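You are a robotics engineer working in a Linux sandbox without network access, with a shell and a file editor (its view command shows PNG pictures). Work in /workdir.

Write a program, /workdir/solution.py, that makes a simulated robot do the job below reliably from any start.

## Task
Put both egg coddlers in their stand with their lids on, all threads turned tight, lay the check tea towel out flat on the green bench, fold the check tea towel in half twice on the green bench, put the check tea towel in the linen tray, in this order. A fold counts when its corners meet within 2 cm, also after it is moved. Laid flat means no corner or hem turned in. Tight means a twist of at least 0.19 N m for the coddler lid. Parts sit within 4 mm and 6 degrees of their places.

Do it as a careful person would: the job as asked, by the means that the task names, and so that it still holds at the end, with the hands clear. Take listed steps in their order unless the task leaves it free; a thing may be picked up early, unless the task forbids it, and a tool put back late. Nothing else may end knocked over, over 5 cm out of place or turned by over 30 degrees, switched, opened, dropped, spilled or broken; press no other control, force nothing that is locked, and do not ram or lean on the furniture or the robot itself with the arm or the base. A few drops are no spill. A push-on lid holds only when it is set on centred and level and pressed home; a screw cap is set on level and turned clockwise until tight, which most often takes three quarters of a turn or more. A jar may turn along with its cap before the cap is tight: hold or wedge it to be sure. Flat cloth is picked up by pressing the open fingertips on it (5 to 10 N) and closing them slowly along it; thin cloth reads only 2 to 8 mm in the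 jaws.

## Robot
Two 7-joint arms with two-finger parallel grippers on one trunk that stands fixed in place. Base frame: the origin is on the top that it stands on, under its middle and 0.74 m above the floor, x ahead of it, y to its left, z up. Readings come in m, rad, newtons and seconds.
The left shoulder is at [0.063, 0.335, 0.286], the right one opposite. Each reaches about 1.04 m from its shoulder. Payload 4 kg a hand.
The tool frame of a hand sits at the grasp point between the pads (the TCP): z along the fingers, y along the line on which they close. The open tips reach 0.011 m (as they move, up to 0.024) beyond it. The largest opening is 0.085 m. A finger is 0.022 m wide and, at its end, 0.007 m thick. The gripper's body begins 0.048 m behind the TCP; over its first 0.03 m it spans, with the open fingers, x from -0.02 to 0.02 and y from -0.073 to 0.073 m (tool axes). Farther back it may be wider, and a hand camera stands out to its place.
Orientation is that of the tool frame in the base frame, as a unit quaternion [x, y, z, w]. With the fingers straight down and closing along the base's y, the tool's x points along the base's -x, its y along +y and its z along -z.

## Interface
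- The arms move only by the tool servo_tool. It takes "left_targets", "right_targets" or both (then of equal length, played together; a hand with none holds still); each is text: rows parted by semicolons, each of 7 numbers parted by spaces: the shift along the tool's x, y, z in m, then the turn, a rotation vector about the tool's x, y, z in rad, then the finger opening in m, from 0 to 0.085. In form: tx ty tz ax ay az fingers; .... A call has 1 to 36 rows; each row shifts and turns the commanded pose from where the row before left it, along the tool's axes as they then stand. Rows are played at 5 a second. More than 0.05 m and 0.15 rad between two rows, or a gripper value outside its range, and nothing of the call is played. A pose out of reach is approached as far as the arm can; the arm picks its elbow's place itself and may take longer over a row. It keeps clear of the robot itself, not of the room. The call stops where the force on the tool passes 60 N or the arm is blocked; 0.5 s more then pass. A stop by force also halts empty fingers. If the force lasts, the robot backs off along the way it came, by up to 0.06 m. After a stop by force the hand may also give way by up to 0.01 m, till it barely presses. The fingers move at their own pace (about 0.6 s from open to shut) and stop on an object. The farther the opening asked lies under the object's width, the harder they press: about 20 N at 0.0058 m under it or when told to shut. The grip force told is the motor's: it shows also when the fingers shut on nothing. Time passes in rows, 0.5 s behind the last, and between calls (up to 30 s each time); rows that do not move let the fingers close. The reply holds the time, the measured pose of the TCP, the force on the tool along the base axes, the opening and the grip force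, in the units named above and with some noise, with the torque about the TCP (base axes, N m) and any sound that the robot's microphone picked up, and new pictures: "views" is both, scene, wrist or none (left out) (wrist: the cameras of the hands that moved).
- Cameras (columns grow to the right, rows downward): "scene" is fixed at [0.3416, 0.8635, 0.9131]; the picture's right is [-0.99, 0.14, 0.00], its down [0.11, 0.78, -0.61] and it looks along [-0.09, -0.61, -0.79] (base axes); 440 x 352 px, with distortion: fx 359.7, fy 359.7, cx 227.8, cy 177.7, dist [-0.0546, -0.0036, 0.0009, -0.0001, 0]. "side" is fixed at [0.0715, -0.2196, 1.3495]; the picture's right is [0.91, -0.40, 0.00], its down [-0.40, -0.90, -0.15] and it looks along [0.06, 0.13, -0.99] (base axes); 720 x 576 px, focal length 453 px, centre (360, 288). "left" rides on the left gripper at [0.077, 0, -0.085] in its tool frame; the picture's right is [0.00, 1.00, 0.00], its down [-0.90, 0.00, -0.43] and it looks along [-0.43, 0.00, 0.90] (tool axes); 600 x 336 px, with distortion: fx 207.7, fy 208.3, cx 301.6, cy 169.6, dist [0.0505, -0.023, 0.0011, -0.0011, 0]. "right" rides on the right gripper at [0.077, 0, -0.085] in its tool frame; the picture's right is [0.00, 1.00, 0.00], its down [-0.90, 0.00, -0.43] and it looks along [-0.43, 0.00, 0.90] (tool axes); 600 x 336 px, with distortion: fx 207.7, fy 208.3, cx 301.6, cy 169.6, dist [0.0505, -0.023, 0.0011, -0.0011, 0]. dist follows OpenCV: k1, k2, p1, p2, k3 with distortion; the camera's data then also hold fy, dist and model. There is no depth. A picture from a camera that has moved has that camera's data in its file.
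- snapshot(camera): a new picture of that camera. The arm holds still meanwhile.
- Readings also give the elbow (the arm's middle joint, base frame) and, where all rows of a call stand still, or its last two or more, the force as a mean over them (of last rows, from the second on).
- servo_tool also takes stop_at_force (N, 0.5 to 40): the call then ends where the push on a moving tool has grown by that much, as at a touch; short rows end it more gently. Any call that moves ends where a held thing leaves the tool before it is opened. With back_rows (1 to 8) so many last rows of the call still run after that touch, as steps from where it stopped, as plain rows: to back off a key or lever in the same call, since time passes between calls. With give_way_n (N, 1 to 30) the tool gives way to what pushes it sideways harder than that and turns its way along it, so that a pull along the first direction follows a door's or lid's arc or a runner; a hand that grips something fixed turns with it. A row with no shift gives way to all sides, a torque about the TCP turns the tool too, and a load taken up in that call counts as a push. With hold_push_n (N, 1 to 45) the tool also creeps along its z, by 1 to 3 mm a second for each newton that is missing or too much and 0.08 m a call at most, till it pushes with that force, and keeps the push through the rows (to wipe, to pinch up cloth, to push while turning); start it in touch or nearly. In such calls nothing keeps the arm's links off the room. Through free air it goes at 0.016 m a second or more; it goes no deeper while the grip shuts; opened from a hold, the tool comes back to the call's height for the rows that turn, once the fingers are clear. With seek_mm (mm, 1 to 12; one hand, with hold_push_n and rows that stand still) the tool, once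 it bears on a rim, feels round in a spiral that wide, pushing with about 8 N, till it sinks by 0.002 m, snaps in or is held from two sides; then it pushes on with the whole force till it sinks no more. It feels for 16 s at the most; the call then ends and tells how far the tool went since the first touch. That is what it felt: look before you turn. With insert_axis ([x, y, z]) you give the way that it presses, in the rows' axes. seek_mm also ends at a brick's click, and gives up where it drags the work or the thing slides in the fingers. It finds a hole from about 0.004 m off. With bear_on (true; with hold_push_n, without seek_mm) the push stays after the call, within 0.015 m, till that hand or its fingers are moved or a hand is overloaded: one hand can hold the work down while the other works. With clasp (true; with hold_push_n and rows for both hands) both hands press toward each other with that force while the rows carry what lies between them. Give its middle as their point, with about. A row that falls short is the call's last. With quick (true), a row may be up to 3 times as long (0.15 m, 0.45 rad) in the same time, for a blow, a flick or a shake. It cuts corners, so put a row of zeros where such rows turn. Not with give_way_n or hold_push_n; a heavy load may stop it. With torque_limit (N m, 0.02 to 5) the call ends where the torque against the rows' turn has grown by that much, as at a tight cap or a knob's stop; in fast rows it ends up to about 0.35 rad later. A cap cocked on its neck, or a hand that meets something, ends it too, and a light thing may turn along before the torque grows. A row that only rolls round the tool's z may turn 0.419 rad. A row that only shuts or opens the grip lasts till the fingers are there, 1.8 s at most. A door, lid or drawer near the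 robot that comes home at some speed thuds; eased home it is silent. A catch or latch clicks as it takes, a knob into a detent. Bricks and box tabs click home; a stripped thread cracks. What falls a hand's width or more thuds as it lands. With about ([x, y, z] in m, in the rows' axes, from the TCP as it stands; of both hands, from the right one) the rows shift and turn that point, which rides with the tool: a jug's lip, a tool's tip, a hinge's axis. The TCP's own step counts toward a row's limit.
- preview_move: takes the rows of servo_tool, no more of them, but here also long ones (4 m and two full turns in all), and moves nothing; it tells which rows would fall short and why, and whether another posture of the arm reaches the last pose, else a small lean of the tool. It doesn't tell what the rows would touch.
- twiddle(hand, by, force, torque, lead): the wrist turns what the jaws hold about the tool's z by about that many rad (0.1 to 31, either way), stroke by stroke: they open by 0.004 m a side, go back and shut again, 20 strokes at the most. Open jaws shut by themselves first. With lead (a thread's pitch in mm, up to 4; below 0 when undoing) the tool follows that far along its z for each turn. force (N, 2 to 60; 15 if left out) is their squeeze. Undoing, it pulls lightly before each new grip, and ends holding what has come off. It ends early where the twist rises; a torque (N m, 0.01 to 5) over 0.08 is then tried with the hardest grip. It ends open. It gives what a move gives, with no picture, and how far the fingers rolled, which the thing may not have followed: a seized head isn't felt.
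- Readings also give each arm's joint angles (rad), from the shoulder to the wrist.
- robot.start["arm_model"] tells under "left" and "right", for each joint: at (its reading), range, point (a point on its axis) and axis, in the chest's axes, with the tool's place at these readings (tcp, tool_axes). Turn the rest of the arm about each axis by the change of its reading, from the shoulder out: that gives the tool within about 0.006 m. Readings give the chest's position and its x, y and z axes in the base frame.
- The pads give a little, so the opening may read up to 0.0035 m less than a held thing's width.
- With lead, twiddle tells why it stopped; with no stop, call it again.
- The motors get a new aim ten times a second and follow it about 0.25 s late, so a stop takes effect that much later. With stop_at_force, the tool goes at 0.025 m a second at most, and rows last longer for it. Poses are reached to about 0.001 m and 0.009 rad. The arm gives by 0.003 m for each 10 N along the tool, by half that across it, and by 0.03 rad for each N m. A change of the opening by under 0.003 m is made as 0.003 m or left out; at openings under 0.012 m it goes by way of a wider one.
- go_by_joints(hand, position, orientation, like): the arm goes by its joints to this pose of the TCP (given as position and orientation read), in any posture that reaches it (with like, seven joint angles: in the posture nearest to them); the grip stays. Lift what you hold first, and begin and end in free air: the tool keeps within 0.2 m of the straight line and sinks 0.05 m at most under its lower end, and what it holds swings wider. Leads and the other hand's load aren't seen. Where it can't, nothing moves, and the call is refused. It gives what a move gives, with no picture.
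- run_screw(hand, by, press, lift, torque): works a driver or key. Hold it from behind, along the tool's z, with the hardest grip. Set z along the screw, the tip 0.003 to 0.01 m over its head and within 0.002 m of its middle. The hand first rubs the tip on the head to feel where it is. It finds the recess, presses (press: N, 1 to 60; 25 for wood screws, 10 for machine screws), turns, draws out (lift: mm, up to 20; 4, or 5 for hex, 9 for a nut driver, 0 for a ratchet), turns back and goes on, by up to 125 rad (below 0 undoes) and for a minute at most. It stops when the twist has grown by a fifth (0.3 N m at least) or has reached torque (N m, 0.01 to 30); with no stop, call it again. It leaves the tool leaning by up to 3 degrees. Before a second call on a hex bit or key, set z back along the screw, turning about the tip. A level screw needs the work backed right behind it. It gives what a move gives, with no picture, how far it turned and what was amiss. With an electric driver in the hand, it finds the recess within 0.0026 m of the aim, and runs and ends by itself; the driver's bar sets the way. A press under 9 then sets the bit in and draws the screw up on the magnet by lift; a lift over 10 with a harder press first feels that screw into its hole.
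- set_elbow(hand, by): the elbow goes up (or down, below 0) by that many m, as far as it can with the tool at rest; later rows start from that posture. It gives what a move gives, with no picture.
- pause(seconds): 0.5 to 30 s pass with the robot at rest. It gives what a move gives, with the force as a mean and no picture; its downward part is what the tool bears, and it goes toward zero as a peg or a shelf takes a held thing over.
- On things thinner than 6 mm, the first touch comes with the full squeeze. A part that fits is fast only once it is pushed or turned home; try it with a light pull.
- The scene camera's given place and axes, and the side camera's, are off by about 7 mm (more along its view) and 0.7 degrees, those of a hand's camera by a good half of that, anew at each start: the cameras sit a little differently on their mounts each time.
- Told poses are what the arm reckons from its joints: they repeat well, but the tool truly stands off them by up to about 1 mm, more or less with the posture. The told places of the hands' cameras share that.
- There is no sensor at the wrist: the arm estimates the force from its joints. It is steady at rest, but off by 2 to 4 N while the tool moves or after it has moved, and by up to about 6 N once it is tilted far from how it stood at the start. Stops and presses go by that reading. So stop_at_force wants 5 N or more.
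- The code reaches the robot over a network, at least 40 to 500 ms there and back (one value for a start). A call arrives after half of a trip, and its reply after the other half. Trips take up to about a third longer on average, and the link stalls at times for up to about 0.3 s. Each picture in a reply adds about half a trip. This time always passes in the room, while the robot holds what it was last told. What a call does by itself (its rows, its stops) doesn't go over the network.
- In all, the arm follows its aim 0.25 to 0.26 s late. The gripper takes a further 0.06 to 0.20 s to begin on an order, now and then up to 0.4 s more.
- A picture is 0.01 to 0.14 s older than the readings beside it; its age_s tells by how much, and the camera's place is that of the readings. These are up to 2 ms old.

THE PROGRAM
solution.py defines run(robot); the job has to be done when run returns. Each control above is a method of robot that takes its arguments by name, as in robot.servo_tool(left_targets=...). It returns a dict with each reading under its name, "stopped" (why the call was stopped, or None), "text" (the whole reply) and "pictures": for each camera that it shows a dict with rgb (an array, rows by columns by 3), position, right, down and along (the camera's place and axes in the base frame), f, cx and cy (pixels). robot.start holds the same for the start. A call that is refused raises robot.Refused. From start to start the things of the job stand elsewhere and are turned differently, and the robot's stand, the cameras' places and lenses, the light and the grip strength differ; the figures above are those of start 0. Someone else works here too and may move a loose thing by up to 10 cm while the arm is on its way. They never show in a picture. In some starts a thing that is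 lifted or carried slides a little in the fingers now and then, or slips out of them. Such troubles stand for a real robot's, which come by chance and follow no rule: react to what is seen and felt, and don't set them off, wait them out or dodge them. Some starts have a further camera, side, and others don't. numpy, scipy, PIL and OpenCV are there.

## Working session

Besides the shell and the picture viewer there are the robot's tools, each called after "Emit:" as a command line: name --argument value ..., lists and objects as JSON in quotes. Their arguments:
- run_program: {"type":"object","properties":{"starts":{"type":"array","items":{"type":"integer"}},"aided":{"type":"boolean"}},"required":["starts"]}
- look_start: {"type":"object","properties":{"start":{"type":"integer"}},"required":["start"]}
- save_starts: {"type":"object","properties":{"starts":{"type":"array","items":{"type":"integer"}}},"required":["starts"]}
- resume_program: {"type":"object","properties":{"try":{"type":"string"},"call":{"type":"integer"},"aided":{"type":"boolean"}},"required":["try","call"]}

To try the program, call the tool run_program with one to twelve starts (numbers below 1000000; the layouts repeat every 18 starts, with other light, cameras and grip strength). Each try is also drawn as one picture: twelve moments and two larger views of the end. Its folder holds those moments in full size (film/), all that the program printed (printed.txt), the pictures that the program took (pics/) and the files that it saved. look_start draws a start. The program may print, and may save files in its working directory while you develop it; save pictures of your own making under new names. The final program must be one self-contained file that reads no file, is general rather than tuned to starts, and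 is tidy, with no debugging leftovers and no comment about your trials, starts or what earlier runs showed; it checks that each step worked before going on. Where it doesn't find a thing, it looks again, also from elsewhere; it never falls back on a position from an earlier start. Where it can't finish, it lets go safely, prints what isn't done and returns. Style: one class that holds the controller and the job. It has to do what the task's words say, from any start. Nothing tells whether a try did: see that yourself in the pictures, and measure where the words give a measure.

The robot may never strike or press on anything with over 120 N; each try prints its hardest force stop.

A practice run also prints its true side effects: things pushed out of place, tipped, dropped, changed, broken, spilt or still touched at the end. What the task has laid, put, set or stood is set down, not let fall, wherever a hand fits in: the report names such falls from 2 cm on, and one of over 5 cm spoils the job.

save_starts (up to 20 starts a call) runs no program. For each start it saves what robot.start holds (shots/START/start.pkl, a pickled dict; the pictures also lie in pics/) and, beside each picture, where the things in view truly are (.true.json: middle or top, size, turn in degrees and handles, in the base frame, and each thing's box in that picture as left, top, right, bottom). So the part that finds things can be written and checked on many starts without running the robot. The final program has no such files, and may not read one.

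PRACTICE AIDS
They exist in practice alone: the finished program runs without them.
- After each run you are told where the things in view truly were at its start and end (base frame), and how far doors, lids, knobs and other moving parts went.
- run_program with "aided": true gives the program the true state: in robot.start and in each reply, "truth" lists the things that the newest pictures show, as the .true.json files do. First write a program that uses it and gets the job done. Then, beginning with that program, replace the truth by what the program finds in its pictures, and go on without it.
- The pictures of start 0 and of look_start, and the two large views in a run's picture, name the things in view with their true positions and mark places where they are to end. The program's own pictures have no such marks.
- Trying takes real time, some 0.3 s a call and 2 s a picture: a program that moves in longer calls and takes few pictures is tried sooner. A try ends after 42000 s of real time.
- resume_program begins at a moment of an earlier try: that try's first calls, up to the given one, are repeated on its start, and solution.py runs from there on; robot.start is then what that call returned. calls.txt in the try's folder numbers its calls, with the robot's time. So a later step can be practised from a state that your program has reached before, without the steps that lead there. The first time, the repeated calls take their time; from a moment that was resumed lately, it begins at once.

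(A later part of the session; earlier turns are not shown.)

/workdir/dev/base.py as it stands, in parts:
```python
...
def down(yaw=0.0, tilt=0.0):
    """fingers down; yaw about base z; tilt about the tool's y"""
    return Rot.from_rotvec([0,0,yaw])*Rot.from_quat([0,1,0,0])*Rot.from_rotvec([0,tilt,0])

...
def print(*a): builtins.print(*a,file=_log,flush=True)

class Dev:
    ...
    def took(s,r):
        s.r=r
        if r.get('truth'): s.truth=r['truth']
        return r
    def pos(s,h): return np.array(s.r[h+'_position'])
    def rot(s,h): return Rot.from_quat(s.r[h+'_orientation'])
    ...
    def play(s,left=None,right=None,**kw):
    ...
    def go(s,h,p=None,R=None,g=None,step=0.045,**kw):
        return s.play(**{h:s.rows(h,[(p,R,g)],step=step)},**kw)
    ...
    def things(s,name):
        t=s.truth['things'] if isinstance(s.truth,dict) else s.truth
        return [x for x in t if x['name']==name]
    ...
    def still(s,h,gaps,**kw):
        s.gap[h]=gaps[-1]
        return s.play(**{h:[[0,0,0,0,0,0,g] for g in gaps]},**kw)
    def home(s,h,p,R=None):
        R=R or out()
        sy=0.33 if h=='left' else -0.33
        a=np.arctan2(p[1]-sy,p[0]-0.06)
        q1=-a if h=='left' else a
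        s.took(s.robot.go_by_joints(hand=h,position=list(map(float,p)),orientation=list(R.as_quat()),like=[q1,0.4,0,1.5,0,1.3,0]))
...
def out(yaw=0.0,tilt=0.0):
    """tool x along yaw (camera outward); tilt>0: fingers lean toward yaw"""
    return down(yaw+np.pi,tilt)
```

```bash
cd /workdir; ls runs/005_start1; for s in 1 9; do cut -c1-260 runs/005_start$s/log.txt | grep -v '^down' | sed 's/  */ /g; s/, /,/g'; grep '^down' runs/005_start$s/log.txt | tail -n 7 | sed 's/  */ /g; s/, /,/g' | cut -c1-200; done; head -8 runs/005_start6/log.txt | cut -c1-250
```

```text
calls.txt
film
film.png
log.txt
pics
printed.txt
solution.py
1 False 30
over t 21.9 p [0.3846 0.1396 0.1046] F [0.1,1.9,1.8] M [-0.23,0.1,0.05] gap 0.0236 37.9 jar [0.385,0.14,0.029] 111.0 0 lid [0.387,0.138,0.08] 22.0 0 rel 271.0 st 6.0 []
press t 34.2 p [0.3848 0.1404 0.0915] F [-6.1,5.1,27.3] M [-0.09,-0.02,-0.02] gap 0.0236 37.6 jar [0.385,0.14,0.03] 111.0 2 lid [0.386,0.139,0.07] 22.0 2 rel 271.0 st 6.0 []
turn0 t 36.0 p [0.3846 0.1414 0.0908] F [-3.7,7.7,29.3] M [0.09,0.46,-0.04] gap 0.0236 37.7 jar [0.386,0.14,0.029] 108.0 0 lid [0.386,0.14,0.069] -23.0 0 rel 229.0 st 6.0 []
turn0 t 37.9 p [0.3865 0.1409 0.09 ] F [-1.7,8.3,27.8] M [-0.3,0.51,0.02] gap 0.0236 37.5 jar [0.388,0.14,0.029] 104.0 0 lid [0.388,0.14,0.069] -69.0 0 rel 187.0 st 6.0 []
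turn0 t 39.7 p [0.3868 0.1404 0.0898] F [-3.6,6.4,27.8] M [-0.16,-0.06,-0.01] gap 0.0236 38.6 jar [0.388,0.14,0.029] 104.0 0 lid [0.388,0.14,0.069] -115.0 0 rel 141.0 st 6.0 []
turn0 t 41.5 p [0.3869 0.14 0.0897] F [-1.6,7.7,28.6] M [-0.18,0.37,-0.11] gap 0.0236 37.6 jar [0.388,0.14,0.029] 103.0 0 lid [0.388,0.14,0.069] -160.0 0 rel 97.0 st 6.0 []
turn0 t 43.3 p [0.3868 0.1397 0.0895] F [-0.4,5.4,27.6] M [-0.05,0.51,0.01] gap 0.0236 37.6 jar [0.388,0.139,0.029] 103.0 0 lid [0.388,0.139,0.068] 154.0 0 rel 51.0 st 6.0 []
turn0 t 45.1 p [0.3867 0.1397 0.0893] F [-1.9,8.7,29.7] M [-0.29,0.14,0.01] gap 0.0236 37.7 jar [0.388,0.139,0.029] 103.0 0 lid [0.388,0.139,0.068] 108.0 0 rel 5.0 st 6.0 []
open t 47.7 p [0.3867 0.1396 0.0865] F [0.2,3.8,12.7] M [-0.18,-0.11,-0.01] gap 0.0403 1.8 jar [0.388,0.139,0.029] 103.0 0 lid [0.388,0.139,0.068] 108.0 0 rel 5.0 st 6.0 []
regrip t 55.5 p [0.3865 0.1398 0.0908] F [-4.2,3.1,29.3] M [-0.03,0.16,0.0] gap 0.0236 38.3 jar [0.388,0.139,0.029] 105.0 0 lid [0.388,0.139,0.07] 22.0 0 rel 277.0 st 6.0 []
turn1 t 57.3 p [0.3867 0.14 0.0905] F [-2.3,4.2,31.5] M [0.12,0.45,-0.04] gap 0.0236 38.0 jar [0.388,0.139,0.029] 104.0 0 lid [0.388,0.139,0.069] -23.0 0 rel 233.0 st 6.0 []
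turn1 t 59.1 p [0.387 0.1398 0.0901] F [1.5,5.2,28.5] M [0.03,0.85,0.0] gap 0.0236 37.9 jar [0.388,0.139,0.029] 104.0 0 lid [0.388,0.139,0.069] -69.0 0 rel 187.0 st 6.0 []
turn1 t 61.0 p [0.387 0.1398 0.0899] F [-0.9,2.0,29.6] M [0.3,0.49,0.03] gap 0.0236 38.4 jar [0.388,0.139,0.029] 104.0 0 lid [0.388,0.139,0.069] -114.0 0 rel 142.0 st 6.0 []
turn1 t 62.8 p [0.387 0.1398 0.0896] F [-2.1,4.4,30.6] M [0.18,0.5,-0.1] gap 0.0236 37.5 jar [0.388,0.139,0.029] 104.0 0 lid [0.388,0.139,0.069] -160.0 0 rel 96.0 st 6.0 []
turn1 t 64.6 p [0.3869 0.1396 0.0893] F [-2.9,4.9,28.3] M [-0.02,0.3,0.01] gap 0.0236 37.6 jar [0.388,0.139,0.029] 104.0 0 lid [0.388,0.139,0.068] 154.0 0 rel 50.0 st 6.0 []
turn1 t 66.4 p [0.3869 0.1397 0.0891] F [-0.7,5.4,29.8] M [-0.05,0.36,-0.01] gap 0.0236 38.0 jar [0.388,0.139,0.029] 104.0 0 lid [0.388,0.139,0.068] 108.0 0 rel 4.0 st 6.0 []
open t 68.6 p [0.3866 0.1393 0.0862] F [-0.5,0.3,12.6] M [0.24,0.1,0.02] gap 0.0403 1.5 jar [0.388,0.139,0.029] 104.0 0 lid [0.388,0.139,0.068] 108.0 0 rel 4.0 st 6.0 []
regrip t 76.8 p [0.387 0.1392 0.0906] F [-5.0,4.2,30.8] M [-0.28,0.11,-0.11] gap 0.0236 37.5 jar [0.388,0.139,0.029] 105.0 0 lid [0.388,0.139,0.07] 22.0 0 rel 277.0 st 6.0 []
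turn2 t 78.6 p [0.3868 0.1393 0.0903] F [-4.5,1.1,29.7] M [-0.14,0.35,0.11] gap 0.0236 37.8 jar [0.388,0.139,0.029] 104.0 0 lid [0.388,0.139,0.069] -23.0 0 rel 233.0 st 6.0 []
turn2 t 80.4 p [0.3868 0.1394 0.0899] F [-3.5,1.9,28.4] M [0.18,0.27,0.0] gap 0.0236 38.1 jar [0.388,0.139,0.029] 104.0 0 lid [0.388,0.139,0.069] -69.0 0 rel 187.0 st 6.0 []
turn2 t 82.2 p [0.3868 0.1394 0.0897] F [-2.5,1.8,26.3] M [0.06,0.55,-0.03] gap 0.0236 38.0 jar [0.388,0.139,0.029] 104.0 0 lid [0.388,0.139,0.069] -115.0 0 rel 141.0 st 6.0 []
turn2 t 84.0 p [0.3869 0.1394 0.0894] F [-5.3,3.7,30.3] M [0.12,0.16,-0.08] gap 0.0236 37.5 jar [0.388,0.139,0.029] 104.0 0 lid [0.388,0.139,0.069] -160.0 0 rel 96.0 st 6.0 []
turn2 t 85.8 p [0.387 0.1395 0.0895] F [-4.7,3.2,29.5] M [0.15,0.32,0.0] gap 0.0236 38.1 jar [0.388,0.139,0.029] 104.0 0 lid [0.388,0.139,0.068] 154.0 0 rel 50.0 st 6.0 []
turn2 t 87.6 p [0.387 0.1395 0.0893] F [-4.6,3.6,29.2] M [0.19,0.33,0.01] gap 0.0236 38.5 jar [0.388,0.139,0.029] 104.0 0 lid [0.388,0.139,0.068] 108.0 0 rel 4.0 st 6.0 []
open t 90.4 p [0.3871 0.1393 0.0863] F [-0.5,2.3,14.1] M [0.09,0.32,0.04] gap 0.0403 2.2 jar [0.388,0.139,0.029] 104.0 0 lid [0.388,0.139,0.068] 108.0 0 rel 4.0 st 6.0 []
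down t 27.5 p [0.3848 0.1397 0.0998] F [0.0,0.9,5.5] M [-0.08,0.16,0.08] gap 0.0236 37.7 jar [0.385,0.14,0.029] 111.0 0 lid [0.387,0.138,0.075] 22.0 1 rel 271.0 st 6.0 []
down t 28.3 p [0.3851 0.1394 0.0995] F [-0.3,0.8,6.3] M [-0.06,0.14,0.06] gap 0.0236 38.1 jar [0.385,0.14,0.029] 111.0 0 lid [0.387,0.138,0.075] 22.0 2 rel 271.0 st 6.0 []
down t 29.1 p [0.3856 0.1388 0.0984] F [-0.5,0.0,7.0] M [-0.09,0.15,0.13] gap 0.0236 37.5 jar [0.385,0.14,0.029] 111.0 0 lid [0.387,0.137,0.074] 22.0 5 rel 271.0 st 6.0 []
down t 30.0 p [0.384 0.1409 0.095 ] F [-1.9,1.1,2.3] M [-0.11,-0.12,0.05] gap 0.0236 38.1 jar [0.385,0.141,0.03] 111.0 3 lid [0.386,0.139,0.07] 22.0 3 rel 271.0 st 6.0 []
down t 30.8 p [0.3849 0.14 0.095 ] F [-2.1,1.4,4.9] M [0.0,-0.16,0.07] gap 0.0236 37.9 jar [0.386,0.14,0.03] 111.0 3 lid [0.387,0.138,0.07] 22.0 3 rel 271.0 st 6.0 []
down t 31.6 p [0.3849 0.1401 0.095 ] F [-2.5,1.5,7.3] M [0.01,-0.14,0.06] gap 0.0236 38.1 jar [0.386,0.14,0.03] 111.0 2 lid [0.387,0.138,0.07] 22.0 3 rel 271.0 st 6.0 []
down t 32.4 p [0.3849 0.1401 0.095 ] F [-3.1,1.8,9.6] M [0.0,-0.15,0.06] gap 0.0236 38.4 jar [0.386,0.14,0.03] 111.0 2 lid [0.387,0.138,0.07] 22.0 2 rel 271.0 st 6.0 []
9 True 15
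grip t 13.5 p [0.3156 0.3128 0.0519] F [0.3,-0.7,-0.6] M [0.18,0.04,0.19] gap 0.0538 33.4 jar [0.315,0.312,0.029] -66.0 0 lid [0.388,0.481,0.018] -75.0 0 rel 351.0 st -162.0 []
over t 16.6 p [0.455 0.2597 0.0784] F [0.2,-0.1,-0.8] M [-0.01,-0.09,0.18] gap 0.0538 34.3 jar [0.455,0.259,0.056] -66.0 0 lid [0.388,0.481,0.018] -75.0 0 rel 351.0 st -162.0 []
stopped: stopped in row 1 (left hand): the force on the tool changed by as much as was asked; the commanded pose now lies on the row's line,as far along as the tool got
touch t 18.2 p [0.4562 0.2603 0.0638] F [-0.1,0.0,1.3] M [0.06,-0.14,0.14] gap 0.0538 33.2 jar [0.456,0.26,0.041] -66.0 0 lid [0.388,0.481,0.018] -75.0 0 rel 351.0 st -162.0 ft hand): the force on the tool changed by as much as was asked; the c []
left t 20.4 p [0.4559 0.2597 0.1405] F [0.1,-0.7,0.0] M [0.31,-0.02,0.22] gap 0.0753 0.0 jar [0.456,0.26,0.041] -66.0 0 lid [0.388,0.481,0.018] -75.0 0 rel 351.0 st -162.0 []
over t 31.9 p [0.4556 0.2606 0.1169] F [-0.3,-0.3,0.0] M [0.19,0.03,-0.06] gap 0.0238 34.1 jar [0.456,0.26,0.041] -66.0 0 lid [0.455,0.26,0.092] 45.0 5 rel 111.0 st -162.0 []
press t 40.0 p [0.4562 0.2597 0.1055] F [-2.5,0.7,13.5] M [-0.12,-0.05,-0.01] gap 0.0238 34.2 jar [0.456,0.26,0.041] -67.0 0 lid [0.456,0.26,0.082] 45.0 0 rel 112.0 st -162.0 []
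turn0 t 41.8 p [0.4561 0.2599 0.1051] F [-3.9,-0.2,15.7] M [0.14,-0.02,0.04] gap 0.0238 33.6 jar [0.456,0.26,0.041] -67.0 0 lid [0.457,0.26,0.081] -1.0 0 rel 66.0 st -162.0 []
turn0 t 43.6 p [0.4562 0.2602 0.1046] F [-0.6,0.1,12.5] M [0.05,0.03,0.22] gap 0.0238 33.1 jar [0.457,0.26,0.041] -68.0 0 lid [0.457,0.26,0.081] -47.0 0 rel 21.0 st -162.0 []
turn0 t 45.5 p [0.4565 0.2604 0.1042] F [-2.6,1.1,15.7] M [0.03,0.08,0.08] gap 0.0238 33.8 jar [0.457,0.26,0.041] -69.0 0 lid [0.458,0.259,0.081] -92.0 0 rel 337.0 st -162.0 []
turn0 t 47.2 p [0.4572 0.2607 0.1039] F [-1.3,1.7,15.3] M [0.03,-0.01,0.13] gap 0.0238 33.9 jar [0.458,0.259,0.041] -70.0 0 lid [0.458,0.259,0.08] -138.0 0 rel 292.0 st -162.0 []
turn0 t 49.0 p [0.4575 0.2607 0.1036] F [-1.3,1.2,13.6] M [0.0,-0.23,0.3] gap 0.0238 34.3 jar [0.458,0.259,0.041] -71.0 0 lid [0.458,0.259,0.08] 176.0 0 rel 247.0 st -162.0 []
turn0 t 50.8 p [0.4576 0.2601 0.1032] F [1.1,1.2,14.4] M [0.1,0.11,0.0] gap 0.0238 33.8 jar [0.458,0.259,0.041] -71.0 0 lid [0.458,0.259,0.08] 130.0 0 rel 201.0 st -162.0 []
open t 53.2 p [0.4551 0.2604 0.1003] F [0.8,-0.6,-1.0] M [0.07,0.2,0.14] gap 0.0402 0.0 jar [0.457,0.259,0.041] -71.0 0 lid [0.457,0.259,0.08] 130.0 0 rel 201.0 st -162.0 []
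regrip t 61.3 p [0.4578 0.2606 0.1039] F [-3.7,0.0,15.4] M [0.03,-0.03,0.02] gap 0.0238 34.2 jar [0.458,0.26,0.041] -71.0 1 lid [0.459,0.26,0.08] 131.0 1 rel 202.0 st -162.0 []
turn1 t 63.1 p [0.4585 0.2611 0.1034] F [-2.1,-0.3,13.5] M [0.19,-0.1,0.17] gap 0.0238 33.6 jar [0.458,0.26,0.041] -72.0 1 lid [0.459,0.26,0.08] 86.0 1 rel 158.0 st -162.0 []
turn1 t 64.9 p [0.459 0.2607 0.1031] F [-1.6,-0.7,15.7] M [0.14,0.02,0.1] gap 0.0238 33.7 jar [0.458,0.26,0.041] -73.0 1 lid [0.459,0.26,0.08] 41.0 1 rel 114.0 st -162.0 []
turn1 t 66.7 p [0.4585 0.2605 0.1027] F [-1.3,-0.4,15.1] M [0.17,0.15,0.14] gap 0.0238 34.4 jar [0.458,0.26,0.041] -74.0 0 lid [0.458,0.26,0.079] -6.0 0 rel 68.0 st -162.0 []
turn1 t 68.5 p [0.4584 0.2605 0.1021] F [-2.7,-1.9,15.7] M [0.12,0.11,-0.01] gap 0.0238 34.1 jar [0.458,0.26,0.041] -74.0 0 lid [0.458,0.26,0.079] -51.0 0 rel 23.0 st -162.0 []
turn1 t 70.2 p [0.4577 0.2601 0.1017] F [-3.5,0.0,15.4] M [-0.01,0.15,0.0] gap 0.0238 33.9 jar [0.458,0.26,0.041] -74.0 0 lid [0.458,0.26,0.079] -97.0 0 rel 337.0 st -162.0 []
turn1 t 72.0 p [0.4588 0.2615 0.1014] F [-3.5,2.4,16.4] M [0.04,-0.18,0.15] gap 0.0238 34.1 jar [0.459,0.261,0.041] -88.0 1 lid [0.46,0.261,0.079] -141.0 1 rel 307.0 st -164.0 []
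open t 74.8 p [0.4578 0.2608 0.0984] F [0.1,1.4,0.5] M [-0.18,-0.2,0.18] gap 0.0402 0.1 jar [0.459,0.262,0.041] -88.0 0 lid [0.459,0.262,0.079] -141.0 0 rel 307.0 st -164.0 []
regrip t 83.1 p [0.4596 0.2618 0.1025] F [-2.7,-0.4,15.9] M [-0.07,-0.02,-0.07] gap 0.0238 33.9 jar [0.459,0.262,0.041] -88.0 1 lid [0.46,0.262,0.079] -141.0 1 rel 307.0 st -164.0 []
turn2 t 84.9 p [0.4597 0.2622 0.1017] F [-4.9,-0.2,15.6] M [0.07,-0.21,0.25] gap 0.0238 33.8 jar [0.459,0.263,0.041] -126.0 1 lid [0.46,0.262,0.079] 179.0 1 rel 305.0 st -166.0 []
turn2 t 86.7 p [0.4602 0.2626 0.1012] F [-1.5,-0.6,14.1] M [0.24,-0.22,0.19] gap 0.0238 33.7 jar [0.461,0.263,0.041] -170.0 0 lid [0.461,0.263,0.079] 135.0 0 rel 305.0 st -167.0 []
turn2 t 88.5 p [0.4604 0.2627 0.1008] F [-1.9,1.2,15.4] M [0.25,0.21,0.1] gap 0.0238 33.2 jar [0.461,0.262,0.041] 146.0 0 lid [0.461,0.262,0.079] 91.0 0 rel 305.0 st -168.0 []
turn2 t 90.2 p [0.4614 0.2615 0.1002] F [-2.1,-1.1,14.3] M [-0.04,0.19,0.07] gap 0.0238 33.4 jar [0.462,0.26,0.041] 102.0 0 lid [0.462,0.26,0.079] 46.0 0 rel 304.0 st -170.0 []
turn2 t 92.1 p [0.4616 0.2619 0.1001] F [-0.9,-0.3,15.1] M [0.11,-0.11,0.11] gap 0.0238 33.9 jar [0.462,0.26,0.041] 57.0 0 lid [0.462,0.261,0.079] 0.0 0 rel 303.0 st -170.0 []
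turn2 t 93.9 p [0.4621 0.2616 0.1002] F [-0.3,-0.3,12.7] M [0.06,-0.02,0.16] gap 0.0238 33.4 jar [0.462,0.261,0.041] 11.0 0 lid [0.462,0.261,0.079] -45.0 0 rel 304.0 st -171.0 []
open t 96.2 p [0.4589 0.2612 0.0975] F [0.6,-1.1,1.0] M [0.19,0.12,0.04] gap 0.0402 0.2 jar [0.462,0.261,0.041] 11.0 0 lid [0.462,0.261,0.079] -45.0 0 rel 304.0 st -171.0 []
down t 33.5 p [0.4557 0.2604 0.1152] F [-0.2,-0.3,0.1] M [0.27,0.11,0.11] gap 0.0238 34.1 jar [0.456,0.26,0.041] -66.0 0 lid [0.455,0.26,0.091] 45.0 5 rel 111.0 st -162.0 []
down t 34.3 p [0.4557 0.2604 0.1145] F [0.5,-0.6,0.9] M [0.27,0.05,0.14] gap 0.0238 33.8 jar [0.456,0.26,0.041] -66.0 0 lid [0.455,0.26,0.09] 45.0 5 rel 111.0 st -162.0 []
down t 35.1 p [0.4558 0.2605 0.1144] F [-0.1,0.0,3.0] M [0.27,-0.02,0.21] gap 0.0238 33.8 jar [0.456,0.26,0.041] -66.0 0 lid [0.456,0.26,0.09] 45.0 5 rel 111.0 st -162.0 []
down t 35.8 p [0.4562 0.2606 0.1143] F [-0.2,0.3,4.7] M [0.42,-0.11,0.19] gap 0.0238 33.8 jar [0.456,0.26,0.041] -66.0 1 lid [0.456,0.26,0.09] 45.0 5 rel 111.0 st -162.0 []
down t 36.6 p [0.4573 0.2609 0.1141] F [-0.7,0.6,7.0] M [0.41,-0.28,0.22] gap 0.0238 33.3 jar [0.457,0.26,0.042] -66.0 2 lid [0.457,0.26,0.089] 45.0 5 rel 111.0 st -162.0 []
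down t 37.4 p [0.4575 0.261 0.114 ] F [-0.3,0.5,7.7] M [0.41,-0.27,0.11] gap 0.0238 33.4 jar [0.457,0.26,0.042] -66.0 2 lid [0.457,0.26,0.089] 45.0 5 rel 111.0 st -162.0 []
down t 38.2 p [0.4568 0.2608 0.1136] F [0.0,0.3,8.4] M [0.4,-0.39,0.13] gap 0.0238 33.8 jar [0.457,0.26,0.042] -66.0 2 lid [0.457,0.26,0.089] 45.0 4 rel 111.0 st -162.0 []
6 True 30
grip t 12.8 p [0.3286 0.3346 0.0525] F [0.2, 0.7, -0.5] M [-0.07, 0.14, 0.08] gap 0.0531 32.7 jar [0.329, 0.335, 0.029] 22.0 0 lid [0.442, 0.28, 0.018] -55.0 0 rel 283.0 st -58.0  []
over t 18.5 p [0.4172 0.1742 0.079 ] F [-1.0, 1.3, -1.0] M [-0.11, -0.07, -0.02] gap 0.0531 32.3 jar [0.418, 0.174, 0.056] 22.0 0 lid [0.442, 0.28, 0.018] -55.0 0 rel 283.0 st -58.0  []
stopped: stopped in row 1 (left hand): the force on the tool changed by as much as was asked; the commanded pose now lies on the row's line, as far along as the tool got
touch t 20.3 p [0.4179 0.1747 0.0644] F [-0.7, 1.3, 1.0] M [-0.05, 0.03, 0.09] gap 0.0531 33.2 jar [0.419, 0.175, 0.041] 22.0 0 lid [0.442, 0.28, 0.018] -55.0 0 rel 283.0 st -58.0 ft hand): the force on the tool changed by as much as was asked; the c
left t 23.0 p [0.4191 0.1754 0.1406] F [0.3, -0.2, -1.3] M [0.14, 0.04, -0.05] gap 0.0757 0.0 jar [0.419, 0.175, 0.041] 22.0 0 lid [0.442, 0.28, 0.018] -55.0 0 rel 283.0 st -58.0  []
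over t 34.4 p [0.419 0.175 0.117] F [0.3, -0.6, -0.3] M [0.13, 0.05, 0.08] gap 0.0 24.6 jar [0.419, 0.175, 0.041] 22.0 0 lid [0.506, 0.237, 0.018] -55.0 0 rel 283.0 st -58.0  []
down t 35.5 p [0.4191 0.175  0.1159] F [1.2, -0.4, -0.9] M [0.1, 0.22, 0.11] gap 0.0 24.8 jar [0.419, 0.175, 0.041] 22.0 0 lid [0.506, 0.237, 0.018] -55.0 0 rel 283.0 st -58.0  []
```

```bash
cd /workdir
cat > dev/e5.py <<'E'
def near(d,name,p):
    return min(d.things(name),key=lambda t:np.linalg.norm(np.array(t['centre'][:2])-p[:2]))
def run(robot):
    d=Dev(robot); h='left'
    x=d.pos('left')[0]
    lay=min([(abs(x-a),b) for a,b in {0.44:1,0.4966:6,0.3873:9,0.4907:12,0.5061:0}.items()])[1]
    ci,li={1:(0,1),6:(1,1),9:(1,0),12:(1,1),0:(0,1)}[lay]
    instand=lay in(6,9)
    print(lay,instand)
    c=np.array(d.things('egg coddler')[ci]['centre']); l=np.array(d.things('coddler lid')[li]['centre']); st=d.things('coddler stand')[0]
    d.go('right',[0.4,-0.25,0.3])
    d.home(h,[c[0],c[1],0.2])
    def state(tag,n=0):
        a=near(d,'egg coddler',c); b=near(d,'coddler lid',c); r=d.r
        ms=[robot.pause(seconds=0.5)[h+'_moment'][2] for i in range(n)]
        print(tag,'z',d.pos(h)[2],'Fz',r[h+'_wrist_force'][2],'Mz',r[h+'_moment'][2],('%.2f+-%.2f'%(np.mean(ms),np.std(ms)) if n else ''),'q7',r[h+'_joint angles'][6],'jar',a['centre'][:2],a['yaw'],'lid',b['centre'][2],b['yaw'],b['tilt'],'rel',(b['yaw']-a['yaw'])%360,(r['stopped'] or '')[8:70],[(k,v) for k,v in r.items() if not k.startswith(('left_','right_','chest','truth','pictures','text','stopped','time_s','arm_model')) and 'joints allow' not in k] or '')
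    if instand:
        c=np.array(near(d,'egg coddler',c)['centre'])
        d.go(h,[c[0],c[1],0.052],out(0)); d.still(h,[0.04])
        y=np.radians(st['yaw']+90); w=np.array(st['centre'])+0.036*np.array([np.cos(y),np.sin(y),0])
        d.go(h,[c[0],c[1],0.12]); d.go(h,[w[0],w[1],0.12]); d.go(h,[w[0],w[1],0.078]); c=w
        d.go(h,[w[0],w[1],0.05],stop_at_force=6)
        d.still(h,[0.075]); d.go(h,[w[0],w[1],0.14])
    c=np.array(near(d,'egg coddler',c)['centre']); top=c[2]+0.029
    d.go(h,[l[0],l[1],0.14],out(0),0.05); l=np.array(near(d,'coddler lid',l)['centre']); d.go(h,[l[0],l[1],0.042]); d.still(h,[0]); 
    d.go(h,[l[0],l[1],0.16]); d.go(h,[c[0],c[1],0.16],out(1.9)); d.go(h,[c[0],c[1],top+0.047]); state('over')
    d.still(h,[0]*8,hold_push_n=12); state('press')
    for stroke in range(2):
        for i in range(3):
            d.play(**{h:[[0,0,0,0,0,0.3,0]]*5},hold_push_n=20,torque_limit=0.2); state('turn%d'%stroke,4)
        p=d.pos(h); c=np.array(near(d,'egg coddler',c)['centre'])
        d.still(h,[0.04]); d.go(h,p+[0,0,0.015]); 
        d.play(**{h:[[0,0,0,0,0,-0.375,0.04]]*12}); d.go(h,[c[0],c[1],near(d,'coddler lid',c)['centre'][2]+0.026]); d.still(h,[0]);state('regrip',4)
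    for push in (20,30,42):
        d.still(h,[0]*6,hold_push_n=push); state('push %d'%push,4)
        for lim in (0.15,0.25,0.35,0.5):
            d.play(**{h:[[0,0,0,0,0,0.03,0]]*10},hold_push_n=push,torque_limit=lim); state(' lim %.2f'%lim,6)
            if d.r['stopped']: d.play(**{h:[[0,0,0,0,0,-0.02,0]]},hold_push_n=push)
    d.still(h,[0.04]); d.go(h,p+[0,0,0.08])
E
cat dev/base.py dev/e5.py > solution.py
```

```text
(no output)
```

Emit:
run_program --starts '[1,9,12]' --aided true

```text
start 1: the program ran to its end; ended at 232 s after 163 calls; force stops 0; side effects: none; picture: runs/006_start1/film.png
truly, at the start (base frame, m): coddler stand middle [0.287, 0.205, 0.01], turned 6.0 degrees; egg coddler middle [0.385, 0.14, 0.029], turned 111.0 degrees; egg coddler middle [0.151, 0.212, 0.029], turned 119.0 degrees; coddler lid middle [0.225, 0.377, 0.018], turned -158.0 degrees; coddler lid middle [0.338, 0.357, 0.018], turned -104.0 degrees; check tea towel middle [0.319, -0.029, 0.02], its own corners [[0.38, 0.07, 0.004], [0.291, 0.074, 0.001], [0.296, 0.003, 0.059], [0.435, -0.127, 0.001]], 27% lying open; green bench top [0.185, -0.05, 0.0], turned 90.0 degrees; dry tray top [0.276, -0.392, 0.006], turned 78.0 degrees
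truly, at the end (base frame, m): coddler stand middle [0.287, 0.205, 0.01], turned 6.0 degrees; egg coddler middle [0.413, 0.136, 0.029], turned 17.0 degrees; egg coddler middle [0.151, 0.212, 0.029], turned 119.0 degrees; coddler lid middle [0.225, 0.377, 0.018], turned -158.0 degrees; coddler lid middle [0.413, 0.136, 0.067], turned 92.0 degrees; check tea towel middle [0.319, -0.029, 0.02], its own corners [[0.38, 0.07, 0.004], [0.291, 0.074, 0.001], [0.296, 0.003, 0.059], [0.435, -0.127, 0.001]], 27% lying open; green bench top [0.185, -0.05, 0.0], turned 90.0 degrees; dry tray top [0.276, -0.392, 0.006], turned 78.0 degrees; linen tray middle [0.276, -0.392, 0.015], turned 78.0 degrees

start 9: the program ran to its end; ended at 237 s after 171 calls; force stops 0; side effects: none; picture: runs/006_start9/film.png
truly, at the start (base frame, m): coddler stand middle [0.445, 0.294, 0.01], turned -162.0 degrees; egg coddler middle [0.21, 0.293, 0.029], turned 111.0 degrees; egg coddler middle [0.315, 0.312, 0.029], turned -66.0 degrees; coddler lid middle [0.388, 0.481, 0.018], turned -75.0 degrees; coddler lid middle [0.205, 0.513, 0.018], turned -36.0 degrees; check tea towel middle [0.325, 0.011, 0.02], its own corners [[0.392, 0.099, 0.005], [0.311, 0.126, 0.001], [0.293, 0.044, 0.052], [0.392, -0.085, 0.001]], 25% lying open; green bench top [0.235, 0.0, 0.0], turned 90.0 degrees; dry tray top [0.378, -0.295, 0.006], turned 89.0 degrees; linen tray middle [0.378, -0.295, 0.015], turned 89.0 degrees
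truly, at the end (base frame, m): coddler stand middle [0.45, 0.295, 0.01], turned -160.0 degrees; egg coddler middle [0.21, 0.293, 0.029], turned 111.0 degrees; egg coddler middle [0.464, 0.26, 0.041], turned -142.0 degrees; coddler lid middle [0.464, 0.26, 0.08], turned -116.0 degrees; coddler lid middle [0.205, 0.513, 0.018], turned -36.0 degrees; check tea towel middle [0.325, 0.011, 0.02], its own corners [[0.392, 0.099, 0.005], [0.311, 0.126, 0.001], [0.293, 0.044, 0.052], [0.392, -0.085, 0.001]], 25% lying open; green bench top [0.235, 0.0, 0.0], turned 90.0 degrees; dry tray top [0.378, -0.295, 0.006], turned 89.0 degrees; linen tray middle [0.378, -0.295, 0.015], turned 89.0 degrees

start 12: the program ran to its end; ended at 276 s after 162 calls; force stops 0; side effects: none; picture: runs/006_start12/film.png
truly, at the start (base frame, m): coddler stand middle [0.24, 0.231, 0.01], turned -18.0 degrees; egg coddler middle [0.433, 0.48, 0.029], turned -126.0 degrees; egg coddler middle [0.379, 0.114, 0.029], turned 21.0 degrees; coddler lid middle [0.26, 0.405, 0.018], turned 23.0 degrees; coddler lid middle [0.424, 0.349, 0.018], turned -114.0 degrees; check tea towel middle [0.25, -0.127, 0.02], its own corners [[0.326, -0.031, 0.006], [0.238, -0.015, 0.001], [0.239, -0.071, 0.037], [0.311, -0.23, 0.002]], 23% lying open; green bench top [0.185, -0.05, 0.0], turned 90.0 degrees; dry tray top [0.341, -0.342, 0.006], turned 93.0 degrees; linen tray middle [0.341, -0.342, 0.015], turned 93.0 degrees
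truly, at the end (base frame, m): coddler stand middle [0.24, 0.231, 0.01], turned -18.0 degrees; egg coddler middle [0.433, 0.48, 0.029], turned -126.0 degrees; egg coddler middle [0.393, 0.112, 0.029], turned -16.0 degrees; coddler lid middle [0.26, 0.405, 0.018], turned 23.0 degrees; coddler lid middle [0.393, 0.112, 0.067], turned 138.0 degrees; check tea towel middle [0.25, -0.127, 0.02], its own corners [[0.326, -0.031, 0.006], [0.238, -0.015, 0.001], [0.239, -0.071, 0.037], [0.311, -0.23, 0.002]], 23% lying open; green bench top [0.185, -0.05, 0.0], turned 90.0 degrees; dry tray top [0.341, -0.342, 0.006], turned 93.0 degrees; linen tray middle [0.341, -0.342, 0.015], turned 93.0 degrees
```

```bash
cd /workdir; for s in 1 9 12; do grep -v '^stopped' runs/006_start$s/log.txt | sed 's/  */ /g; s/, /,/g; s/(left hand): //' | cut -c1-170; done
```

```text
1 False
over z 0.105 Fz 1.2 Mz 0.01 q7 -2.054 jar [0.385,0.14] 111.0 lid 0.081 5.0 1 rel 254.0 
press z 0.0945 Fz 14.2 Mz -0.03 q7 -2.033 jar [0.386,0.141] 110.0 lid 0.07 5.0 2 rel 255.0 
turn0 z 0.0933 Fz 21.0 Mz 0.05 0.06+-0.00 q7 -0.874 jar [0.389,0.141] 99.0 lid 0.069 -80.0 1 rel 181.0 
turn0 z 0.0922 Fz 20.0 Mz 0.02 -0.01+-0.01 q7 0.271 jar [0.39,0.14] 97.0 lid 0.069 -166.0 0 rel 97.0 
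turn0 z 0.0911 Fz 21.7 Mz 0.08 0.06+-0.01 q7 1.426 jar [0.39,0.14] 97.0 lid 0.068 109.0 0 rel 12.0 
regrip z 0.0935 Fz 1.7 Mz -0.06 -0.05+-0.00 q7 -1.428 jar [0.39,0.14] 97.0 lid 0.069 109.0 2 rel 12.0 
turn1 z 0.0929 Fz 23.2 Mz 0.02 0.01+-0.00 q7 -0.204 jar [0.391,0.141] 93.0 lid 0.069 24.0 2 rel 291.0 
turn1 z 0.0921 Fz 21.1 Mz 0.02 0.01+-0.00 q7 0.944 jar [0.395,0.14] 79.0 lid 0.068 -62.0 2 rel 219.0 
turn1 z 0.0908 Fz 20.0 Mz -0.04 -0.08+-0.00 q7 2.053 jar [0.397,0.137] 70.0 lid 0.067 -148.0 1 rel 142.0 
regrip z 0.0925 Fz 0.5 Mz -0.08 -0.08+-0.00 q7 -1.375 jar [0.397,0.137] 70.0 lid 0.067 -148.0 1 rel 142.0 
push 20 z 0.0924 Fz 20.2 Mz -0.09 -0.10+-0.01 q7 -1.372 jar [0.397,0.137] 69.0 lid 0.067 -148.0 1 rel 143.0 
 lim 0.15 z 0.0915 Fz 20.0 Mz 0.07 0.05+-0.00 q7 -1.105 jar [0.398,0.138] 67.0 lid 0.067 -165.0 0 rel 128.0 
 lim 0.25 z 0.0909 Fz 21.0 Mz 0.04 0.01+-0.00 q7 -0.85 jar [0.398,0.138] 67.0 lid 0.067 179.0 0 rel 112.0 
 lim 0.35 z 0.0906 Fz 18.6 Mz 0.02 -0.07+-0.02 q7 -0.593 jar [0.399,0.138] 65.0 lid 0.067 162.0 0 rel 97.0 
 lim 0.50 z 0.0903 Fz 19.7 Mz 0.14 0.02+-0.03 q7 -0.346 jar [0.401,0.137] 55.0 lid 0.067 145.0 0 rel 90.0 
push 30 z 0.0879 Fz 30.9 Mz 0.03 0.01+-0.01 q7 -0.337 jar [0.401,0.137] 54.0 lid 0.067 145.0 0 rel 91.0 
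 lim 0.15 z 0.0879 Fz 0.7 Mz -0.08 -0.07+-0.00 q7 -0.332 jar [0.401,0.137] 55.0 lid 0.067 144.0 0 rel 89.0 in row 2 the torque grew by the amount asked; the 
 lim 0.25 z 0.088 Fz 1.0 Mz -0.03 -0.02+-0.01 q7 -0.311 jar [0.402,0.137] 54.0 lid 0.067 143.0 0 rel 89.0 in row 3 the torque grew by the amount asked; the 
 lim 0.35 z 0.0877 Fz 2.0 Mz 0.11 0.10+-0.00 q7 -0.265 jar [0.403,0.137] 52.0 lid 0.067 140.0 0 rel 88.0 in row 4 the torque grew by the amount asked; the 
 lim 0.50 z 0.0878 Fz 28.3 Mz 0.22 0.05+-0.05 q7 -0.051 jar [0.406,0.137] 40.0 lid 0.067 125.0 0 rel 85.0 
push 42 z 0.0877 Fz 40.8 Mz -0.02 -0.03+-0.00 q7 -0.044 jar [0.406,0.137] 40.0 lid 0.067 124.0 0 rel 84.0 
 lim 0.15 z 0.0879 Fz 2.4 Mz -0.05 -0.05+-0.01 q7 -0.051 jar [0.406,0.136] 41.0 lid 0.067 124.0 0 rel 83.0 in row 2 the torque grew by the amount asked; the 
 lim 0.25 z 0.0879 Fz 1.8 Mz 0.07 0.07+-0.00 q7 -0.065 jar [0.407,0.136] 41.0 lid 0.067 124.0 0 rel 83.0 in row 3 the torque grew by the amount asked; the 
 lim 0.35 z 0.0875 Fz 42.1 Mz 0.17 0.01+-0.04 q7 0.147 jar [0.409,0.137] 33.0 lid 0.067 110.0 0 rel 77.0 
 lim 0.50 z 0.0873 Fz 41.7 Mz 0.4 0.14+-0.07 q7 0.384 jar [0.412,0.136] 18.0 lid 0.067 93.0 0 rel 75.0 
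9 True
over z 0.1179 Fz -0.2 Mz 0.19 q7 -1.979 jar [0.457,0.259] -66.0 lid 0.095 33.0 4 rel 99.0 
press z 0.1089 Fz 10.5 Mz 0.27 q7 -1.969 jar [0.457,0.259] -66.0 lid 0.087 32.0 3 rel 98.0 
turn0 z 0.1091 Fz 21.5 Mz 0.23 0.12+-0.01 q7 -0.764 jar [0.456,0.262] -130.0 lid 0.087 -53.0 3 rel 77.0 
turn0 z 0.1091 Fz -0.1 Mz 0.17 0.17+-0.00 q7 -0.73 jar [0.457,0.262] -132.0 lid 0.087 -56.0 3 rel 76.0 in row 1 the torque grew by the amount asked; the 
turn0 z 0.1068 Fz 1.4 Mz 0.17 0.19+-0.00 q7 0.459 jar [0.457,0.262] -146.0 lid 0.085 -142.0 8 rel 4.0 in row 5 the torque grew by the amount asked; the 
regrip z 0.1079 Fz 1.2 Mz 0.21 0.21+-0.00 q7 -2.417 jar [0.455,0.261] -146.0 lid 0.082 -140.0 1 rel 6.0 
turn1 z 0.1068 Fz 20.5 Mz 0.16 0.16+-0.02 q7 -1.079 jar [0.456,0.262] -147.0 lid 0.081 135.0 1 rel 282.0 
turn1 z 0.1056 Fz 18.0 Mz 0.01 0.01+-0.01 q7 0.157 jar [0.458,0.262] -147.0 lid 0.081 49.0 2 rel 196.0 
turn1 z 0.1052 Fz 2.0 Mz 0.12 0.12+-0.00 q7 0.361 jar [0.458,0.261] -144.0 lid 0.081 34.0 1 rel 178.0 in row 2 the torque grew by the amount asked; the 
regrip z 0.1079 Fz 0.0 Mz -0.03 -0.05+-0.00 q7 -3.065 jar [0.458,0.262] -144.0 lid 0.081 34.0 1 rel 178.0 
push 20 z 0.1067 Fz 20.4 Mz -0.06 -0.05+-0.01 q7 -3.06 jar [0.458,0.262] -144.0 lid 0.08 34.0 0 rel 178.0 
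 lim 0.15 z 0.1067 Fz 0.7 Mz 0.03 0.04+-0.00 q7 -2.998 jar [0.458,0.262] -144.0 lid 0.081 30.0 0 rel 174.0 in row 4 the torque grew by the amount asked; the 
 lim 0.25 z 0.1065 Fz 2.0 Mz -0.11 -0.10+-0.01 q7 -2.902 jar [0.458,0.261] -142.0 lid 0.081 25.0 0 rel 167.0 in row 6 the torque grew by the amount asked; the 
 lim 0.35 z 0.1055 Fz 19.7 Mz 0.22 0.16+-0.00 q7 -2.627 jar [0.459,0.261] -142.0 lid 0.08 9.0 0 rel 151.0 
 lim 0.50 z 0.1054 Fz 18.7 Mz 0.0 -0.01+-0.01 q7 -2.337 jar [0.459,0.261] -142.0 lid 0.08 -8.0 0 rel 134.0 
push 30 z 0.1022 Fz 28.2 Mz 0.05 0.05+-0.00 q7 -2.337 jar [0.46,0.261] -142.0 lid 0.08 -8.0 0 rel 134.0 
 lim 0.15 z 0.1022 Fz 1.1 Mz 0.15 0.15+-0.00 q7 -2.093 jar [0.46,0.261] -143.0 lid 0.08 -22.0 0 rel 121.0 in row 9 the torque grew by the amount asked; the 
 lim 0.25 z 0.1018 Fz 31.6 Mz 0.15 0.14+-0.01 q7 -1.826 jar [0.46,0.261] -143.0 lid 0.08 -38.0 0 rel 105.0 
 lim 0.35 z 0.1017 Fz 31.2 Mz 0.03 -0.00+-0.00 q7 -1.529 jar [0.461,0.261] -143.0 lid 0.08 -55.0 0 rel 88.0 
 lim 0.50 z 0.1016 Fz 27.3 Mz 0.03 0.01+-0.01 q7 -1.244 jar [0.461,0.261] -143.0 lid 0.08 -73.0 1 rel 70.0 
push 42 z 0.1015 Fz 40.3 Mz -0.01 -0.01+-0.00 q7 -1.248 jar [0.461,0.261] -143.0 lid 0.08 -73.0 0 rel 70.0 
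 lim 0.15 z 0.1019 Fz 2.9 Mz 0.08 0.07+-0.00 q7 -1.166 jar [0.462,0.261] -143.0 lid 0.08 -78.0 1 rel 65.0 in row 4 the torque grew by the amount asked; the 
 lim 0.25 z 0.1018 Fz 3.2 Mz 0.15 0.14+-0.01 q7 -1.077 jar [0.462,0.26] -142.0 lid 0.08 -83.0 0 rel 59.0 in row 5 the torque grew by the amount asked; the 
 lim 0.35 z 0.1013 Fz 42.4 Mz 0.1 0.10+-0.01 q7 -0.812 jar [0.463,0.261] -142.0 lid 0.08 -99.0 0 rel 43.0 
 lim 0.50 z 0.1011 Fz 42.3 Mz 0.07 0.08+-0.01 q7 -0.524 jar [0.463,0.261] -142.0 lid 0.079 -116.0 0 rel 26.0 
12 False
over z 0.1048 Fz -1.0 Mz 0.07 q7 -1.861 jar [0.379,0.114] 21.0 lid 0.08 -5.0 0 rel 334.0 
press z 0.0946 Fz 12.2 Mz 0.14 q7 -1.84 jar [0.379,0.114] 21.0 lid 0.07 -5.0 1 rel 334.0 
turn0 z 0.0907 Fz 20.5 Mz 0.22 0.20+-0.01 q7 -0.675 jar [0.379,0.115] 20.0 lid 0.069 -88.0 0 rel 252.0 
turn0 z 0.0902 Fz 20.3 Mz 0.2 0.17+-0.01 q7 0.464 jar [0.38,0.115] 20.0 lid 0.069 -174.0 0 rel 166.0 
turn0 z 0.0895 Fz 21.0 Mz 0.1 0.08+-0.00 q7 1.587 jar [0.38,0.114] 19.0 lid 0.068 100.0 0 rel 81.0 
regrip z 0.0944 Fz -0.3 Mz 0.01 0.01+-0.01 q7 -1.487 jar [0.38,0.114] 19.0 lid 0.068 100.0 0 rel 81.0 
turn1 z 0.0912 Fz 0.4 Mz 0.12 0.13+-0.00 q7 -1.316 jar [0.38,0.114] 23.0 lid 0.068 93.0 0 rel 70.0 in row 2 the torque grew by the amount asked; the 
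turn1 z 0.0892 Fz 20.5 Mz 0.23 0.21+-0.00 q7 -0.082 jar [0.381,0.115] 21.0 lid 0.068 8.0 0 rel 347.0 
turn1 z 0.0887 Fz 17.8 Mz 0.17 0.15+-0.00 q7 1.063 jar [0.383,0.114] 16.0 lid 0.067 -78.0 0 rel 266.0 
regrip z 0.0929 Fz 0.7 Mz 0.09 0.09+-0.00 q7 -2.573 jar [0.383,0.114] 16.0 lid 0.067 -78.0 1 rel 266.0 
push 20 z 0.0893 Fz 16.3 Mz 0.11 0.11+-0.00 q7 -2.571 jar [0.384,0.114] 16.0 lid 0.067 -78.0 0 rel 266.0 
 lim 0.15 z 0.0884 Fz 20.3 Mz 0.12 0.09+-0.01 q7 -2.286 jar [0.384,0.114] 16.0 lid 0.067 -94.0 0 rel 250.0 
 lim 0.25 z 0.0883 Fz 18.3 Mz 0.24 0.22+-0.01 q7 -2.007 jar [0.384,0.114] 16.0 lid 0.067 -111.0 0 rel 233.0 
 lim 0.35 z 0.0882 Fz 21.3 Mz 0.23 0.21+-0.01 q7 -1.724 jar [0.384,0.114] 16.0 lid 0.067 -128.0 0 rel 216.0 
 lim 0.50 z 0.0881 Fz 19.0 Mz 0.09 0.07+-0.01 q7 -1.445 jar [0.384,0.114] 16.0 lid 0.067 -145.0 0 rel 199.0 
push 30 z 0.0881 Fz 29.0 Mz 0.06 0.06+-0.00 q7 -1.445 jar [0.385,0.114] 15.0 lid 0.067 -146.0 0 rel 199.0 
 lim 0.15 z 0.0881 Fz 0.0 Mz 0.15 0.14+-0.00 q7 -1.346 jar [0.385,0.113] 15.0 lid 0.067 -152.0 0 rel 193.0 in row 4 the torque grew by the amount asked; the 
 lim 0.25 z 0.0882 Fz 29.8 Mz 0.29 0.20+-0.02 q7 -1.093 jar [0.385,0.113] 16.0 lid 0.067 -167.0 0 rel 177.0 
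 lim 0.35 z 0.0879 Fz 28.8 Mz 0.47 0.29+-0.04 q7 -0.822 jar [0.386,0.113] 13.0 lid 0.067 176.0 0 rel 163.0 
 lim 0.50 z 0.0879 Fz 29.1 Mz 0.46 0.26+-0.05 q7 -0.555 jar [0.387,0.113] -2.0 lid 0.067 159.0 0 rel 161.0 
push 42 z 0.0879 Fz 43.0 Mz 0.2 0.20+-0.01 q7 -0.546 jar [0.387,0.113] -2.0 lid 0.067 159.0 0 rel 161.0 
 lim 0.15 z 0.0881 Fz 0.9 Mz 0.23 0.23+-0.00 q7 -0.552 jar [0.388,0.112] -2.0 lid 0.067 159.0 0 rel 161.0 in row 2 the torque grew by the amount asked; the 
 lim 0.25 z 0.0882 Fz 2.3 Mz 0.2 0.20+-0.00 q7 -0.536 jar [0.388,0.112] -3.0 lid 0.067 158.0 0 rel 161.0 in row 3 the torque grew by the amount asked; the 
 lim 0.35 z 0.0878 Fz 42.6 Mz 0.46 0.15+-0.07 q7 -0.302 jar [0.391,0.113] -11.0 lid 0.067 143.0 0 rel 154.0 
 lim 0.50 z 0.0881 Fz 1.8 Mz 0.23 0.23+-0.00 q7 -0.056 jar [0.392,0.112] -17.0 lid 0.067 137.0 0 rel 154.0 in row 10 the torque grew by the amount asked; th 
```

```bash
cd /workdir
cat > dev/e6.py <<'E'
def near(d,name,p):
    return min(d.things(name),key=lambda t:np.linalg.norm(np.array(t['centre'][:2])-p[:2]))
def run(robot):
    d=Dev(robot); h='left'
    x=d.pos('left')[0]
    lay=min([(abs(x-a),b) for a,b in {0.44:1,0.4966:6,0.3873:9,0.4907:12,0.5061:0}.items()])[1]
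    ci,li={1:(0,1),6:(1,1),9:(1,0),12:(1,1),0:(0,1)}[lay]
    c=np.array(d.things('egg coddler')[ci]['centre']); l=np.array(d.things('coddler lid')[li]['centre']); st=d.things('coddler stand')[0]
    d.home('right',[0.42,-0.1,0.25],down(np.pi/2,-1.45))
    d.home(h,[c[0],c[1],0.2]); rel0=[None]
    def state(tag):
        a=near(d,'egg coddler',c); b=near(d,'coddler lid',c); r=d.r
        rel=(b['yaw']-a['yaw'])%360
        if rel0[0] is None: rel0[0]=rel
        print(tag,'z',d.pos(h)[2],'Mz',r[h+'_moment'][2],'R',r['right_moment'][2],r['right_wrist_force'],'tool %.0f'%np.degrees(np.arctan2(*d.rot(h).apply([1,0,0])[1::-1])),'jar',a['centre'][:2],a['yaw'],'lid',b['yaw'],b['tilt'],'turned',(rel0[0]-rel)%360+360,(r['stopped'] or '')[8:70],[(k,v) for k,v in r.items() if not k.startswith(('left_','right_','chest','truth','pictures','text','stopped','time_s','arm_model')) and 'joints allow' not in k] or '')
    c=np.array(near(d,'egg coddler',c)['centre']); top=c[2]+0.029
    d.go(h,[l[0],l[1],0.14],out(0),0.05); l=np.array(near(d,'coddler lid',l)['centre']); d.go(h,[l[0],l[1],0.042]); d.still(h,[0]); 
    d.go(h,[l[0],l[1],0.16]); d.go(h,[c[0],c[1],0.16],out(2.2)); d.go(h,[c[0],c[1],top+0.047]); state('over')
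    d.still(h,[0]*8,hold_push_n=12); state('press')
    for stroke in range(2):
        d.play(**{h:[[0,0,0,0,0,0.3,0]]*17},hold_push_n=15 if lay!=0 else 45); state('turn%d'%stroke)
        p=d.pos(h); c=np.array(near(d,'egg coddler',c)['centre'])
        d.still(h,[0.04]); d.go(h,p+[0,0,0.015]); 
        d.play(**{h:[[0,0,0,0,0,-0.4,0.04]]*13}); d.go(h,[c[0],c[1],near(d,'coddler lid',c)['centre'][2]+0.026]); d.still(h,[0]);state('regrip')
    d.go(h,[c[0],c[1],0.2]); d.go(h,[0.42,0.1,0.313],out(np.pi/2+0.6)); c=np.array([0.42,0.1,0])
    d.go('right',[0.42,0.1,0.25],views='both'); d.still('right',[0,0]); d.took(robot.pause(seconds=1)); state('held')
    for i in range(22):
        d.play(**{h:[[0,0,0,0,0,0.05 if i<14 else 0.15,0]]}); state('tw')
    d.play(**{h:[[0,0,0,0,0,-0.03,0]]}); state('back')
    d.still(h,[0.04]); state('open')
E
cat dev/base.py dev/e6.py > solution.py
```

```text
(no output)
```

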